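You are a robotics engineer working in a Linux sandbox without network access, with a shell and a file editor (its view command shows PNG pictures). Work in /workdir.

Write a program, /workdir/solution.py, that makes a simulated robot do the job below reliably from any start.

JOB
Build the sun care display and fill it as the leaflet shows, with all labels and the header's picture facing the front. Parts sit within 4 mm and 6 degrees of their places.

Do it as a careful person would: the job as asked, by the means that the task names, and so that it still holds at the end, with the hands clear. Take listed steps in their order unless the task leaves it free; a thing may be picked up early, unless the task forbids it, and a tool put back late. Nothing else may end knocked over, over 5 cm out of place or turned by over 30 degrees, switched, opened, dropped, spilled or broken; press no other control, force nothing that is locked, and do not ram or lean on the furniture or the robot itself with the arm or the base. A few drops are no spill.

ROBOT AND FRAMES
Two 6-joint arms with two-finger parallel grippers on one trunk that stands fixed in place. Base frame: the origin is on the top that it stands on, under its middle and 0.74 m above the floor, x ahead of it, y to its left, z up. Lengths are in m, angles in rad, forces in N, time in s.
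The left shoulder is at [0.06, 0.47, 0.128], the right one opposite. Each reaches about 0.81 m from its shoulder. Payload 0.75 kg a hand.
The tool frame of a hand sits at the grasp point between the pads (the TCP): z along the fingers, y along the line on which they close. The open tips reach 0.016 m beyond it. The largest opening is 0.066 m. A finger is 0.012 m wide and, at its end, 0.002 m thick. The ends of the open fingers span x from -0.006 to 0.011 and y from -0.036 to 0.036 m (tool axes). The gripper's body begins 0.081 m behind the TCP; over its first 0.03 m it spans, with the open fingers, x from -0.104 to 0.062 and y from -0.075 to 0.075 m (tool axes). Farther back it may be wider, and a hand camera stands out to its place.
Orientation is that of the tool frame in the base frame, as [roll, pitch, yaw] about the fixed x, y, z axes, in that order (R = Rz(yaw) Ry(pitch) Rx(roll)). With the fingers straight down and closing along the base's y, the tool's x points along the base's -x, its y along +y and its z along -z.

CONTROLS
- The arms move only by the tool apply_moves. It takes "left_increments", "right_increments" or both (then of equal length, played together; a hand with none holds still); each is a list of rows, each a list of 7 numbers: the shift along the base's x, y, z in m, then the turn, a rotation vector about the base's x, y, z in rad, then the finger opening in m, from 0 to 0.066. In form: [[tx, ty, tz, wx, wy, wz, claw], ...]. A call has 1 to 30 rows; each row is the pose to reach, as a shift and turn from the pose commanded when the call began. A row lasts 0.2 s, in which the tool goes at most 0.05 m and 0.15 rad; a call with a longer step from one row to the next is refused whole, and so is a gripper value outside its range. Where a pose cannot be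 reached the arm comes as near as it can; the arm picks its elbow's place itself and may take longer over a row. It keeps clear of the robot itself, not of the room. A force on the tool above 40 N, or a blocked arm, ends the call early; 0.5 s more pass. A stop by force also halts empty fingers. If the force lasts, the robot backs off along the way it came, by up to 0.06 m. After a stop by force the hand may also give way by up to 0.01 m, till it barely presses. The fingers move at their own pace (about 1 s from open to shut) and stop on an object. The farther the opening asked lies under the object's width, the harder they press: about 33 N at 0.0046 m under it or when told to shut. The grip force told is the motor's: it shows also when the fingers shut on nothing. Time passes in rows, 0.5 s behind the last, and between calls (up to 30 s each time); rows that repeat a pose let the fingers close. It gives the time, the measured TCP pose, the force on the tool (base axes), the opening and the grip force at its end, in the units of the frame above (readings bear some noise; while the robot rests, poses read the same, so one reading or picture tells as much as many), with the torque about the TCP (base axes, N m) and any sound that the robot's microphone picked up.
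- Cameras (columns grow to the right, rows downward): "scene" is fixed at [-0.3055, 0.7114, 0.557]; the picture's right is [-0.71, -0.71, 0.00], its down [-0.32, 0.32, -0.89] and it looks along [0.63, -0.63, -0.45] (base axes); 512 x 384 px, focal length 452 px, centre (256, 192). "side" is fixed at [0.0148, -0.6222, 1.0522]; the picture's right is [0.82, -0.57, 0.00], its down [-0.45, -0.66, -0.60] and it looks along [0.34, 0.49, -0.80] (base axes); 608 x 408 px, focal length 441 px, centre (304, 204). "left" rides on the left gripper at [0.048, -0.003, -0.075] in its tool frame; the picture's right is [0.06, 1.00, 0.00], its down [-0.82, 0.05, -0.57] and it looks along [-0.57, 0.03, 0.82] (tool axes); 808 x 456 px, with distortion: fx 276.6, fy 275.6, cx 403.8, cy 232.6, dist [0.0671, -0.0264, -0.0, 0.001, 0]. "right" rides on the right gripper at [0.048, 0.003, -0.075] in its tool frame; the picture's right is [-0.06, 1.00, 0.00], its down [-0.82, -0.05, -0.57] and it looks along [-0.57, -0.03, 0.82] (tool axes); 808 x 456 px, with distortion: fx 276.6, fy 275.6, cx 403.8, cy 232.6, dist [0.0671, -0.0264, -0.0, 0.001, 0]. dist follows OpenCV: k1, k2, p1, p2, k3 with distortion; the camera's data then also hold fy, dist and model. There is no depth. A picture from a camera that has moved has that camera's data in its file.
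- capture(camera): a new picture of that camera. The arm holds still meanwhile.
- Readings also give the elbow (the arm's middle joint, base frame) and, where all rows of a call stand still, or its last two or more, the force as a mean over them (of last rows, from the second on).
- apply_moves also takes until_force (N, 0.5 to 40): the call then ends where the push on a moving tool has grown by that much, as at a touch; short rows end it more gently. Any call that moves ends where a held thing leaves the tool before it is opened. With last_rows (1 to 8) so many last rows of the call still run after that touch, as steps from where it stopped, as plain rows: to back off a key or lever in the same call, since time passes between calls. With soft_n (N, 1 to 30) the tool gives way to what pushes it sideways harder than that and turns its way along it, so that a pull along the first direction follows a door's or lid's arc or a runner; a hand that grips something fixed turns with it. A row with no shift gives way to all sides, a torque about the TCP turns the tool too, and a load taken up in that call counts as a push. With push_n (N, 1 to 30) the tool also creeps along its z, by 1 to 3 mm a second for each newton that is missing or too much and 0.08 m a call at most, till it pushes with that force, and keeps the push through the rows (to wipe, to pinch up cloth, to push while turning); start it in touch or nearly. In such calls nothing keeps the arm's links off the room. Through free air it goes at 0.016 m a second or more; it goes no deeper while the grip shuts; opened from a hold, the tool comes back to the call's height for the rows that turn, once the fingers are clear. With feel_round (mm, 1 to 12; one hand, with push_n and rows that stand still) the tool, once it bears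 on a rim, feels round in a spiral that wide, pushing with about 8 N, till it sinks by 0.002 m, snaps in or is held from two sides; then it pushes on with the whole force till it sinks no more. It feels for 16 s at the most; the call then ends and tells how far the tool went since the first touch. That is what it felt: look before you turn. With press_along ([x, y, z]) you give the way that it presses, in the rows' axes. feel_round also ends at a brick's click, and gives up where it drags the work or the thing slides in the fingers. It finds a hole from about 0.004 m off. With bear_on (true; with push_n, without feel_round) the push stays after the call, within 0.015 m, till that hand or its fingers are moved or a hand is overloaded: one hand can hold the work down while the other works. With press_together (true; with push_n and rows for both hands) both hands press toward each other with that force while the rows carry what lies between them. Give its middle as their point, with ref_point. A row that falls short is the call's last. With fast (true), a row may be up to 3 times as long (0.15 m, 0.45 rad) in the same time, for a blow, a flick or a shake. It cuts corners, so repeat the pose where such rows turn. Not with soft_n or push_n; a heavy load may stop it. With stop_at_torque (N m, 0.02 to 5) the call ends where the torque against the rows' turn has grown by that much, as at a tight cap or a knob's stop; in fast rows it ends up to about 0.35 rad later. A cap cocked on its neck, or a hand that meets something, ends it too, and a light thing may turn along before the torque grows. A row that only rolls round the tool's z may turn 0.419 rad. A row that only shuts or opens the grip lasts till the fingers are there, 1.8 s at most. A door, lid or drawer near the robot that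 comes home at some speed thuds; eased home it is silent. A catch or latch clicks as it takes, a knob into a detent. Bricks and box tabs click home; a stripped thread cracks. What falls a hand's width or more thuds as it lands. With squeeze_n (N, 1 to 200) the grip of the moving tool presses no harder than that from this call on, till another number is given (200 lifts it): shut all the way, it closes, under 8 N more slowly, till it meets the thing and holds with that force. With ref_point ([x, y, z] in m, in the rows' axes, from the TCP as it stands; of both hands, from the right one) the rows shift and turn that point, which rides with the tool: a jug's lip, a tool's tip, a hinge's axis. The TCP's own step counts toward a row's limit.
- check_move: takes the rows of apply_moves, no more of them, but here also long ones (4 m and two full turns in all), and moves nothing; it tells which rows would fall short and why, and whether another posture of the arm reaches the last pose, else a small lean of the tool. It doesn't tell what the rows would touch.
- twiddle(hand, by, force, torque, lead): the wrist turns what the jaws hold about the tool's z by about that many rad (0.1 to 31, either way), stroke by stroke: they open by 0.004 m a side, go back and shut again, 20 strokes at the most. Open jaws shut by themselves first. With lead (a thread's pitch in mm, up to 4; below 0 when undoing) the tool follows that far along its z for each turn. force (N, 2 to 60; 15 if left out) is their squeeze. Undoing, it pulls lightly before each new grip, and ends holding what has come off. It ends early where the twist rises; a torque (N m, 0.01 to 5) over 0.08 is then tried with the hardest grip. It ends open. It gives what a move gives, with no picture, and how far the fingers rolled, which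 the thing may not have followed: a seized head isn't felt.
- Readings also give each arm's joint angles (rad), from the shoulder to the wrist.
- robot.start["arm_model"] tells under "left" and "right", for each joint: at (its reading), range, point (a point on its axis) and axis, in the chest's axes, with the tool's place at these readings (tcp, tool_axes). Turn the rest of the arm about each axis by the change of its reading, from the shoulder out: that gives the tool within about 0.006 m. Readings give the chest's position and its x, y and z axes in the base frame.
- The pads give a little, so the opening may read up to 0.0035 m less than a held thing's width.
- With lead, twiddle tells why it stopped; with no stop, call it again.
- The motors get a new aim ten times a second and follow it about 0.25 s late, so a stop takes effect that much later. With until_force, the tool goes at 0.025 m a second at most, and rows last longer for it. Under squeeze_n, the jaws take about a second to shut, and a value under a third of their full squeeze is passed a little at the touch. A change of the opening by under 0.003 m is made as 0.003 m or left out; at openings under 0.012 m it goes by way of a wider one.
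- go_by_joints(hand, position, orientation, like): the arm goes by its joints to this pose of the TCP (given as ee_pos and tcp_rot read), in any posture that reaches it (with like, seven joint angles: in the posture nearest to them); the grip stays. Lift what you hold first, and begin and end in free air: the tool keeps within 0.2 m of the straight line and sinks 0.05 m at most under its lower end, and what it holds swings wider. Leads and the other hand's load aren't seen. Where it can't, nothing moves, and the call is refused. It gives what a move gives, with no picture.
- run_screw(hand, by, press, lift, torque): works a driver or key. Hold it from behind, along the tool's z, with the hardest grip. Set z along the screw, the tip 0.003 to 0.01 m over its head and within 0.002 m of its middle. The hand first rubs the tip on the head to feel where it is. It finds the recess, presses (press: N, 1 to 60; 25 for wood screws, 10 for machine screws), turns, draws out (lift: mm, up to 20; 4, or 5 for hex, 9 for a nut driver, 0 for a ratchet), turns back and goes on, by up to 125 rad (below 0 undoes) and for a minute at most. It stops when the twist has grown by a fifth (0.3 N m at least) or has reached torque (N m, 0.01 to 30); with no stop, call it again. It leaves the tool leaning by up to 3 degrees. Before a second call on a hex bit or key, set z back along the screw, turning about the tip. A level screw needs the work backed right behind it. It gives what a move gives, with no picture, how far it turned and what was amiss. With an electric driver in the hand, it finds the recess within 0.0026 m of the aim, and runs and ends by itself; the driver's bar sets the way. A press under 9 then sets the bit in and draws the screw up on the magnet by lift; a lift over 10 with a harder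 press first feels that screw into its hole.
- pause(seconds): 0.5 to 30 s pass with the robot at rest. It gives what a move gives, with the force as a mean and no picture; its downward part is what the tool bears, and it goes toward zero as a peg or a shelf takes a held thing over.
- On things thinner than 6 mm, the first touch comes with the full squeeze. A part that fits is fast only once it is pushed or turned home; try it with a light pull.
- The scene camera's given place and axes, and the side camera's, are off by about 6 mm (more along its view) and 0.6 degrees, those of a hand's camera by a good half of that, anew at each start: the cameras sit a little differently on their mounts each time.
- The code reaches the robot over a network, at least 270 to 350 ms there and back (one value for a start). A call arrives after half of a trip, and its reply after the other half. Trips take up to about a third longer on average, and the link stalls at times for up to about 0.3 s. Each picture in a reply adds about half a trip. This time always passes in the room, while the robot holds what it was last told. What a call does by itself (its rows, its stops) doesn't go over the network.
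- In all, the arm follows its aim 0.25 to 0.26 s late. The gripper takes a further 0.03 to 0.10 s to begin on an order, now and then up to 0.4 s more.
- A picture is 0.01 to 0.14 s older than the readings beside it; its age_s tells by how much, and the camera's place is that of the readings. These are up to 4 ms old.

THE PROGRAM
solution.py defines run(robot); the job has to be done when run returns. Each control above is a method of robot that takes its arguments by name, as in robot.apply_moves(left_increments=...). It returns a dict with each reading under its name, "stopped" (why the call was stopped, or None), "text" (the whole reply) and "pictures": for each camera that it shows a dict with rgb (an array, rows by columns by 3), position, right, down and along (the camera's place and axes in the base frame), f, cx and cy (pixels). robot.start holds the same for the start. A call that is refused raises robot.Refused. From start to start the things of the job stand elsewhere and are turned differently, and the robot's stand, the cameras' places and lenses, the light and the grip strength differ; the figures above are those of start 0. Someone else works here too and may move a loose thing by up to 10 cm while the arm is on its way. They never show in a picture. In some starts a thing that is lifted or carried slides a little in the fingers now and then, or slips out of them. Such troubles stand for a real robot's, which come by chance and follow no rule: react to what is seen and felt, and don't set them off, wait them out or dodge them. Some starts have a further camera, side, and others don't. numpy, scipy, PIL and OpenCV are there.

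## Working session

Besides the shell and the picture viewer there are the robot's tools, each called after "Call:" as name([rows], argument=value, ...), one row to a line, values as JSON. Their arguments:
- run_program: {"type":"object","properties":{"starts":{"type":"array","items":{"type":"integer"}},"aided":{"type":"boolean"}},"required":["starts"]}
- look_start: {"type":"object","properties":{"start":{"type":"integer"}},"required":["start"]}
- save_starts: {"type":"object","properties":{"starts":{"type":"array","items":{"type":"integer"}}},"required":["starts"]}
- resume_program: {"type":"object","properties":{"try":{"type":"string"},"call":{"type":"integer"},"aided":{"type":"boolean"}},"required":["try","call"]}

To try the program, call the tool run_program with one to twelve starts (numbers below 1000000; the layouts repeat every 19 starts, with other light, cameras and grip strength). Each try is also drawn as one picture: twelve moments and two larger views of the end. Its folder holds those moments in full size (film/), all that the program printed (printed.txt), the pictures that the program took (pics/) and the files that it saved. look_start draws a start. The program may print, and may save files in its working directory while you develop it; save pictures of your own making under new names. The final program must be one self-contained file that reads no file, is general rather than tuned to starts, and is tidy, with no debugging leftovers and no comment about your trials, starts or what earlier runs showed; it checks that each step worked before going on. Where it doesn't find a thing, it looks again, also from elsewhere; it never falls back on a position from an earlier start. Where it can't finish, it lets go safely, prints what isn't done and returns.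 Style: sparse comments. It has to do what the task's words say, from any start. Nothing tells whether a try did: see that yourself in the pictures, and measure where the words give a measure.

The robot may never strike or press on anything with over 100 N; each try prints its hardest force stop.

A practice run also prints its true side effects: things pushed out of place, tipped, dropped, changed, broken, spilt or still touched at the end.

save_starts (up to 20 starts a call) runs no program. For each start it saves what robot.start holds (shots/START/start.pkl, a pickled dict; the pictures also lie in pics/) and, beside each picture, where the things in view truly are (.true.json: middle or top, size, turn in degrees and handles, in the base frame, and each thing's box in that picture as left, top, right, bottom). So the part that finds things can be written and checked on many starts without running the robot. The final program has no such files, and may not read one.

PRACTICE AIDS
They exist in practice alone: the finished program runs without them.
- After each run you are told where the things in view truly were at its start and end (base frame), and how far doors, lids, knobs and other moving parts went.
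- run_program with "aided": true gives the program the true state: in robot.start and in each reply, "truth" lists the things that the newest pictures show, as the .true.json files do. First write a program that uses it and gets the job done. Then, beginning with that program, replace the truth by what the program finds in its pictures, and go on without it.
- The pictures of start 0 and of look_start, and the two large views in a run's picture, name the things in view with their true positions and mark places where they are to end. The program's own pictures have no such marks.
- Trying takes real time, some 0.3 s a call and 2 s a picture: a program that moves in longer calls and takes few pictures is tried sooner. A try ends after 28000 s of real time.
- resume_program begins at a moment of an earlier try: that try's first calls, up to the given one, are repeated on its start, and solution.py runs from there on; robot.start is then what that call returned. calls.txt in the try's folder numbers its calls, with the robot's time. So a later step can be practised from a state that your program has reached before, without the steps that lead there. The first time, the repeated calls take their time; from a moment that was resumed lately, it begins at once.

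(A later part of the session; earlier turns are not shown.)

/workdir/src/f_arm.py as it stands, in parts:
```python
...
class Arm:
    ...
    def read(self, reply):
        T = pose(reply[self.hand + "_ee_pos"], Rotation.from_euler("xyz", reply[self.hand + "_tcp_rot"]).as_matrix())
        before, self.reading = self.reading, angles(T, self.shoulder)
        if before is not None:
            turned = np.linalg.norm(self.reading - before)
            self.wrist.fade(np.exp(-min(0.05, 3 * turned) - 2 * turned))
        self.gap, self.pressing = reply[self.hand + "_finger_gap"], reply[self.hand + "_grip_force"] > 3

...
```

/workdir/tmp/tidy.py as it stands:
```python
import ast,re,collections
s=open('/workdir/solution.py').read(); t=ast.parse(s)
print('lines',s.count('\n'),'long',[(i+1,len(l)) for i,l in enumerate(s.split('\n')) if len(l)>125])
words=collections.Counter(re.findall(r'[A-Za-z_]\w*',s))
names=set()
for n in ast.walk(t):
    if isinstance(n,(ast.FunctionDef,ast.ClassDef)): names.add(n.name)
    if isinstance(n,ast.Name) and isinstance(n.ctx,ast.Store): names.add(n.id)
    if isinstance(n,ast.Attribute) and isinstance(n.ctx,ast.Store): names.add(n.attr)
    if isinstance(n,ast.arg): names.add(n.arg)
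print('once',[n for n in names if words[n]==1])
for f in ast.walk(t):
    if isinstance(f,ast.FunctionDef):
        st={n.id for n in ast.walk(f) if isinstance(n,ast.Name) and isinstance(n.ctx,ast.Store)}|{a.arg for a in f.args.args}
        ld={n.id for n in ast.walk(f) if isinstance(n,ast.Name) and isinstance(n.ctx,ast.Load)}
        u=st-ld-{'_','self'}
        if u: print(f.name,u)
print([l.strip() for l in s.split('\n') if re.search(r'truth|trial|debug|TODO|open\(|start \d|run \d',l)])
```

View /workdir/runs/028_start114/film.png

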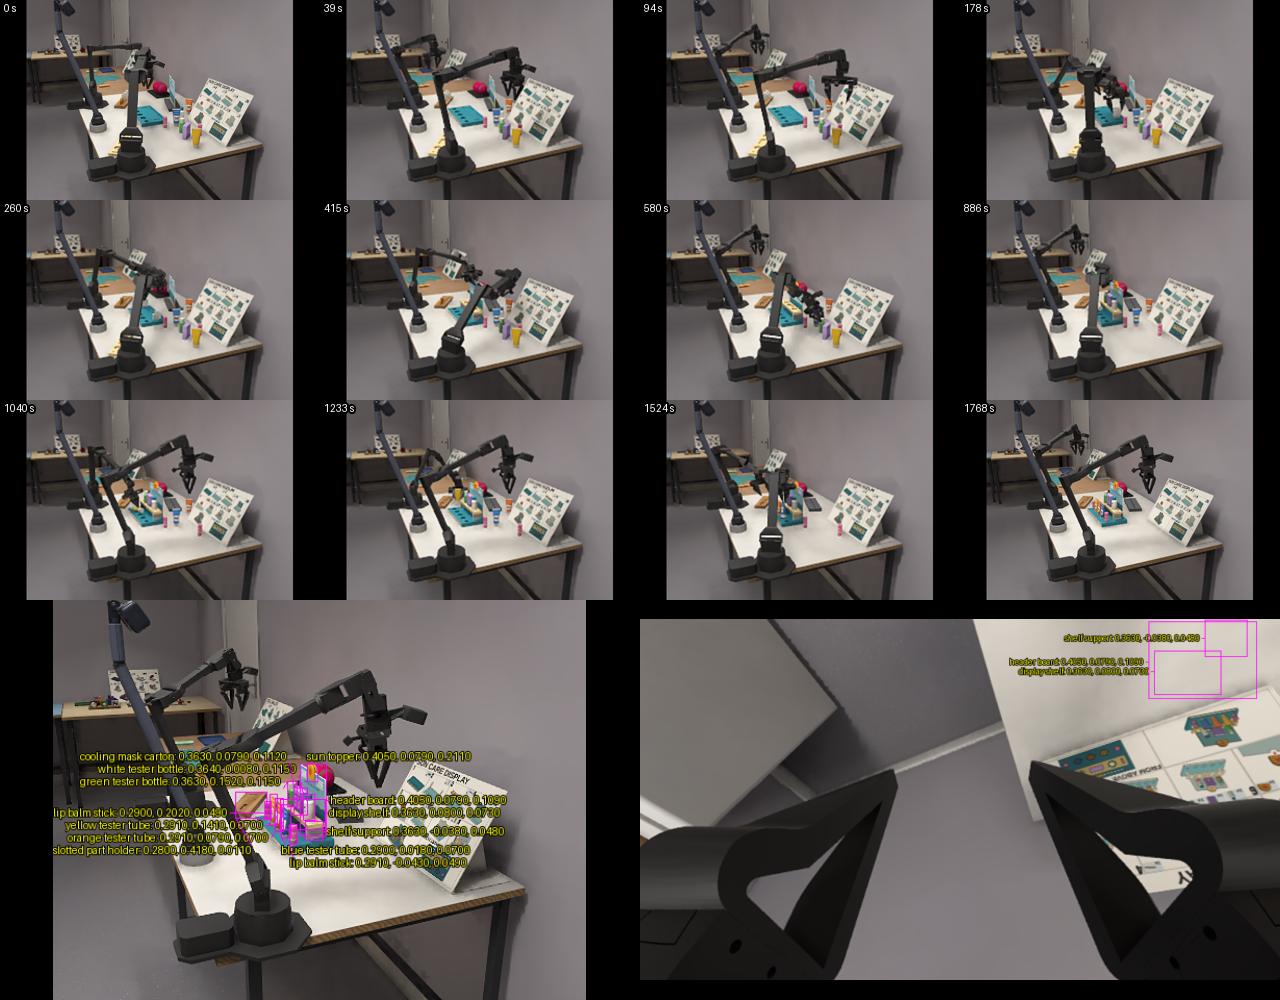

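```bash
cd /workdir; cat > tmp/strip.py <<'E'
import sys,glob,cv2,numpy as np
rows=[]
for spec in sys.argv[1:]:
    run,ns=spec.split(':'); row=[]
    for n in ns.split(','):
        f=[p for p in sorted(glob.glob(f'/workdir/runs/{run}/pics/{int(n):03d}_*.png'))][0]
        im=cv2.resize(cv2.imread(f),(404,228),interpolation=cv2.INTER_AREA)
        cv2.putText(im,run[-3:]+' '+f.split('/')[-1][:-4],(4,16),0,0.5,(0,255,255),1); row.append(im)
    rows.append(np.hstack(row))
cv2.imwrite('/workdir/tmp/a.png',np.vstack(rows))
E
ls runs/028_start114/pics | sed -n '9,12p'; python3 tmp/strip.py 028_start114:142,143,144,146 028_start114:155,156,157,159 028_start119:49,50,51,53 028_start123:112,113,114,116 028_start123:163,164,165,167
```

```text
007_left.json
007_left.png
010_right.json
010_right.pngTraceback (most recent call last):
  File "/workdir/tmp/strip.py", line 6, in <module>
    f=[p for p in sorted(glob.glob(f'/workdir/runs/{run}/pics/{int(n):03d}_*.png'))][0]
      ~~~~~~~~~~~~~~~~~~~~~~~~~~~~~~~~~~~~~~~~~~~~~~~~~~~~~~~~~~~~~~~~~~~~~~~~~~~~~~^^^
IndexError: list index out of range
```

View /workdir/tmp/a.png

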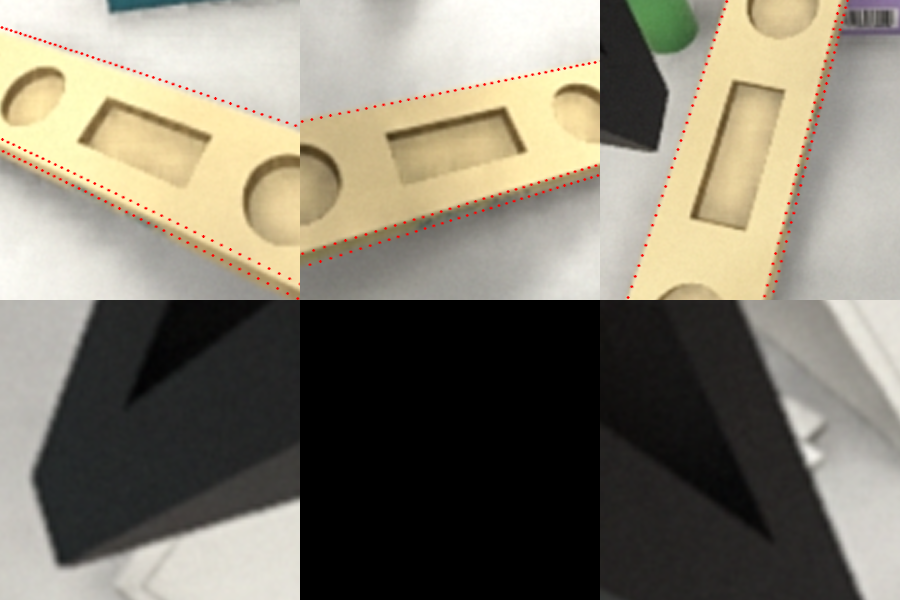

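```bash
cd /workdir; python3 - <<'E'
s=open('tmp/strip.py').read()
s=s.replace("[p for p in sorted(glob.glob(f'/workdir/runs/{run}/pics/{int(n):03d}_*.png'))][0]","[p for p in sorted(glob.glob(f'/workdir/runs/{run}/pics/*.png')) if '/000_' not in p][int(n)-1]")
open('tmp/strip.py','w').write(s)
E
python3 tmp/strip.py 028_start114:142,143,144,146 028_start114:155,156,157,159 028_start119:49,50,51,53 028_start123:112,113,114,116 028_start123:163,164,165,167 && echo written
```

```text
written
```

View /workdir/tmp/a.png

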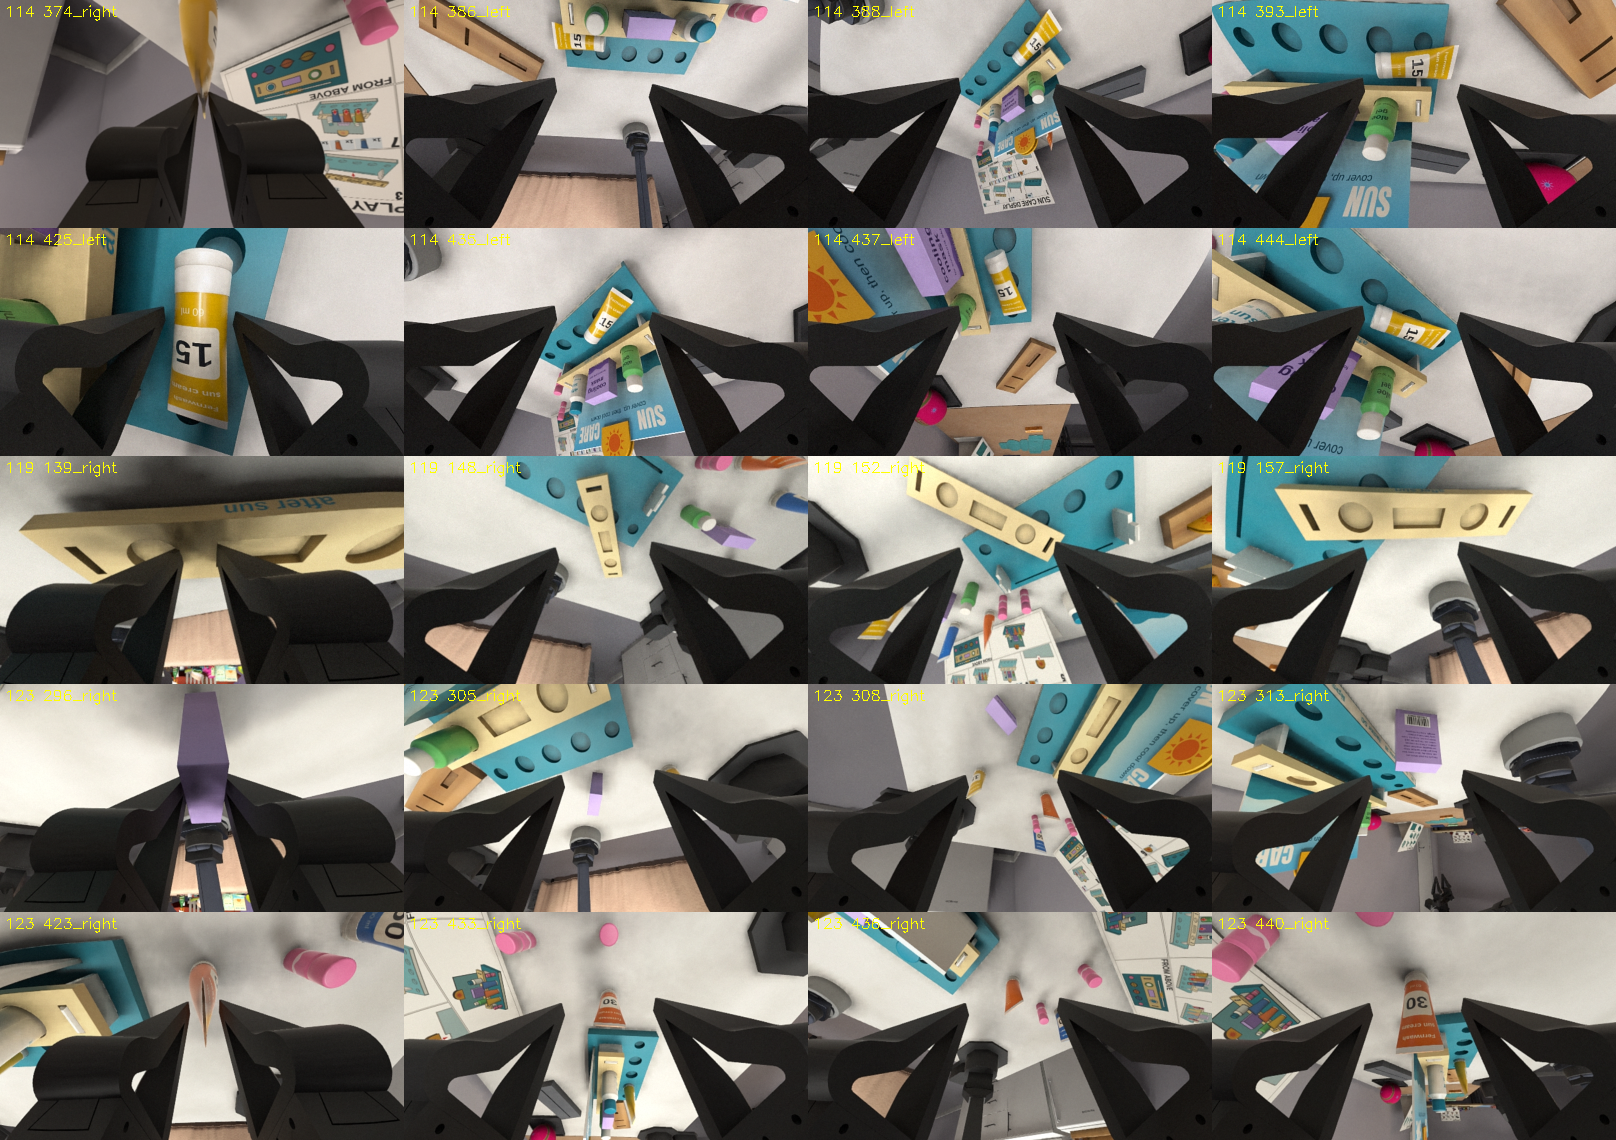

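View /workdir/runs/028_start118/film.png

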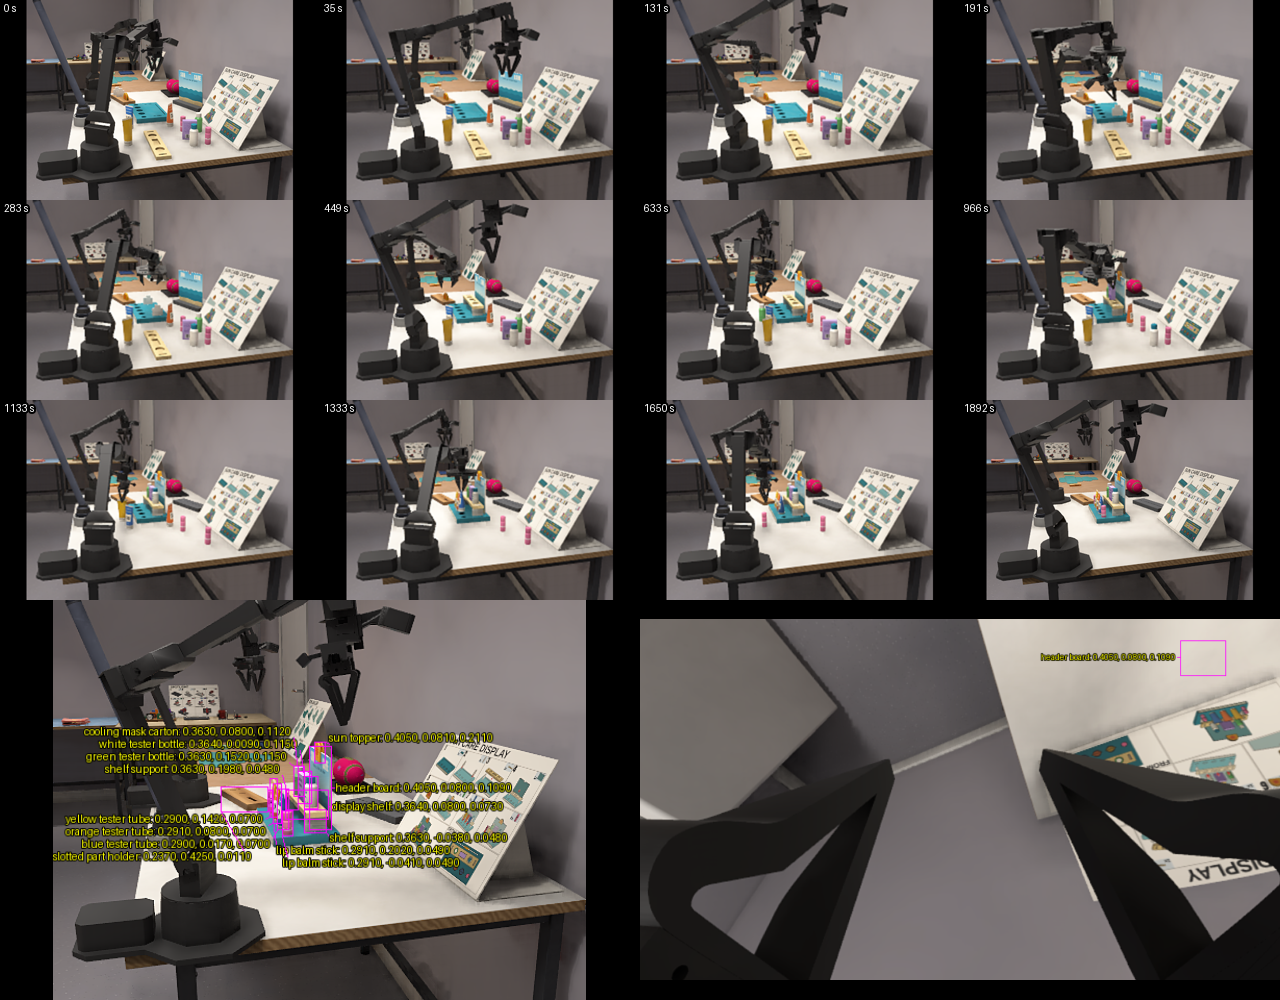

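View /workdir/runs/028_start113/film.png

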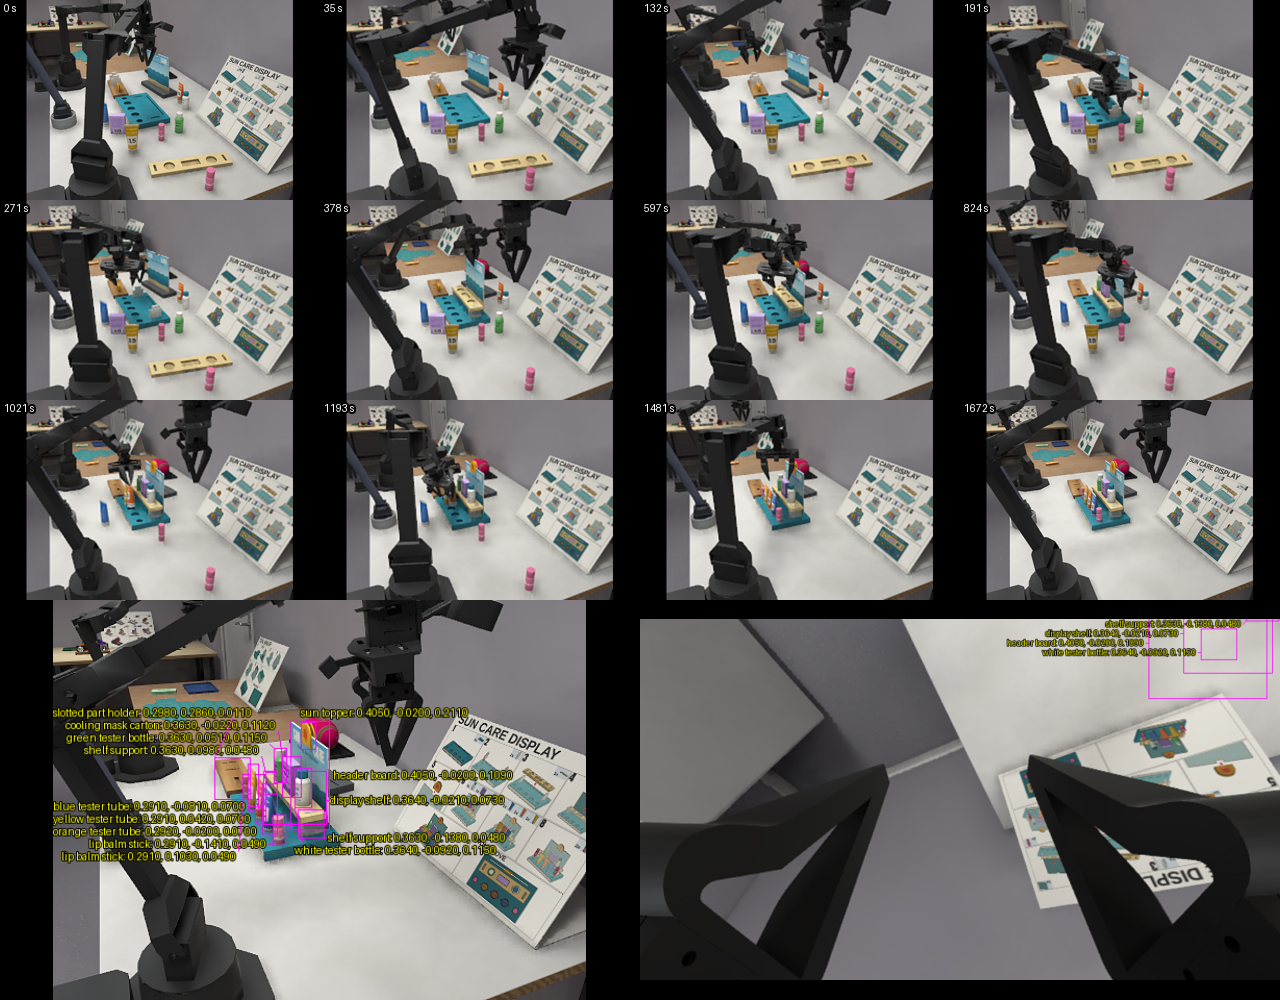

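```bash
cd /workdir; cmp solution.py runs/028_start123/solution.py && echo "solution.py is the file that ran"; python3 tmp/tidy.py; grep -n '^import\|^from' solution.py; grep -n 'print(' solution.py; for d in runs/028_start1*; do echo "$d pictures $(grep -c capture $d/calls.txt)"; done
```

```text
solution.py is the file that ran
lines 2314 long []
once []
[]
2:from contextlib import suppress
4:import cv2
5:import numpy as np
6:from scipy.spatial import ConvexHull
7:from scipy.spatial.transform import Rotation
2304:                print("While clearing the hands:", trouble)
2313:        print(f"Stopped because {trouble}. Not done:", ", ".join(left) or "the last check")
runs/028_start112 pictures 248
runs/028_start113 pictures 284
runs/028_start114 pictures 260
runs/028_start115 pictures 242
runs/028_start116 pictures 230
runs/028_start117 pictures 222
runs/028_start118 pictures 285
runs/028_start119 pictures 243
runs/028_start120 pictures 233
runs/028_start121 pictures 219
runs/028_start122 pictures 237
runs/028_start123 pictures 232
```

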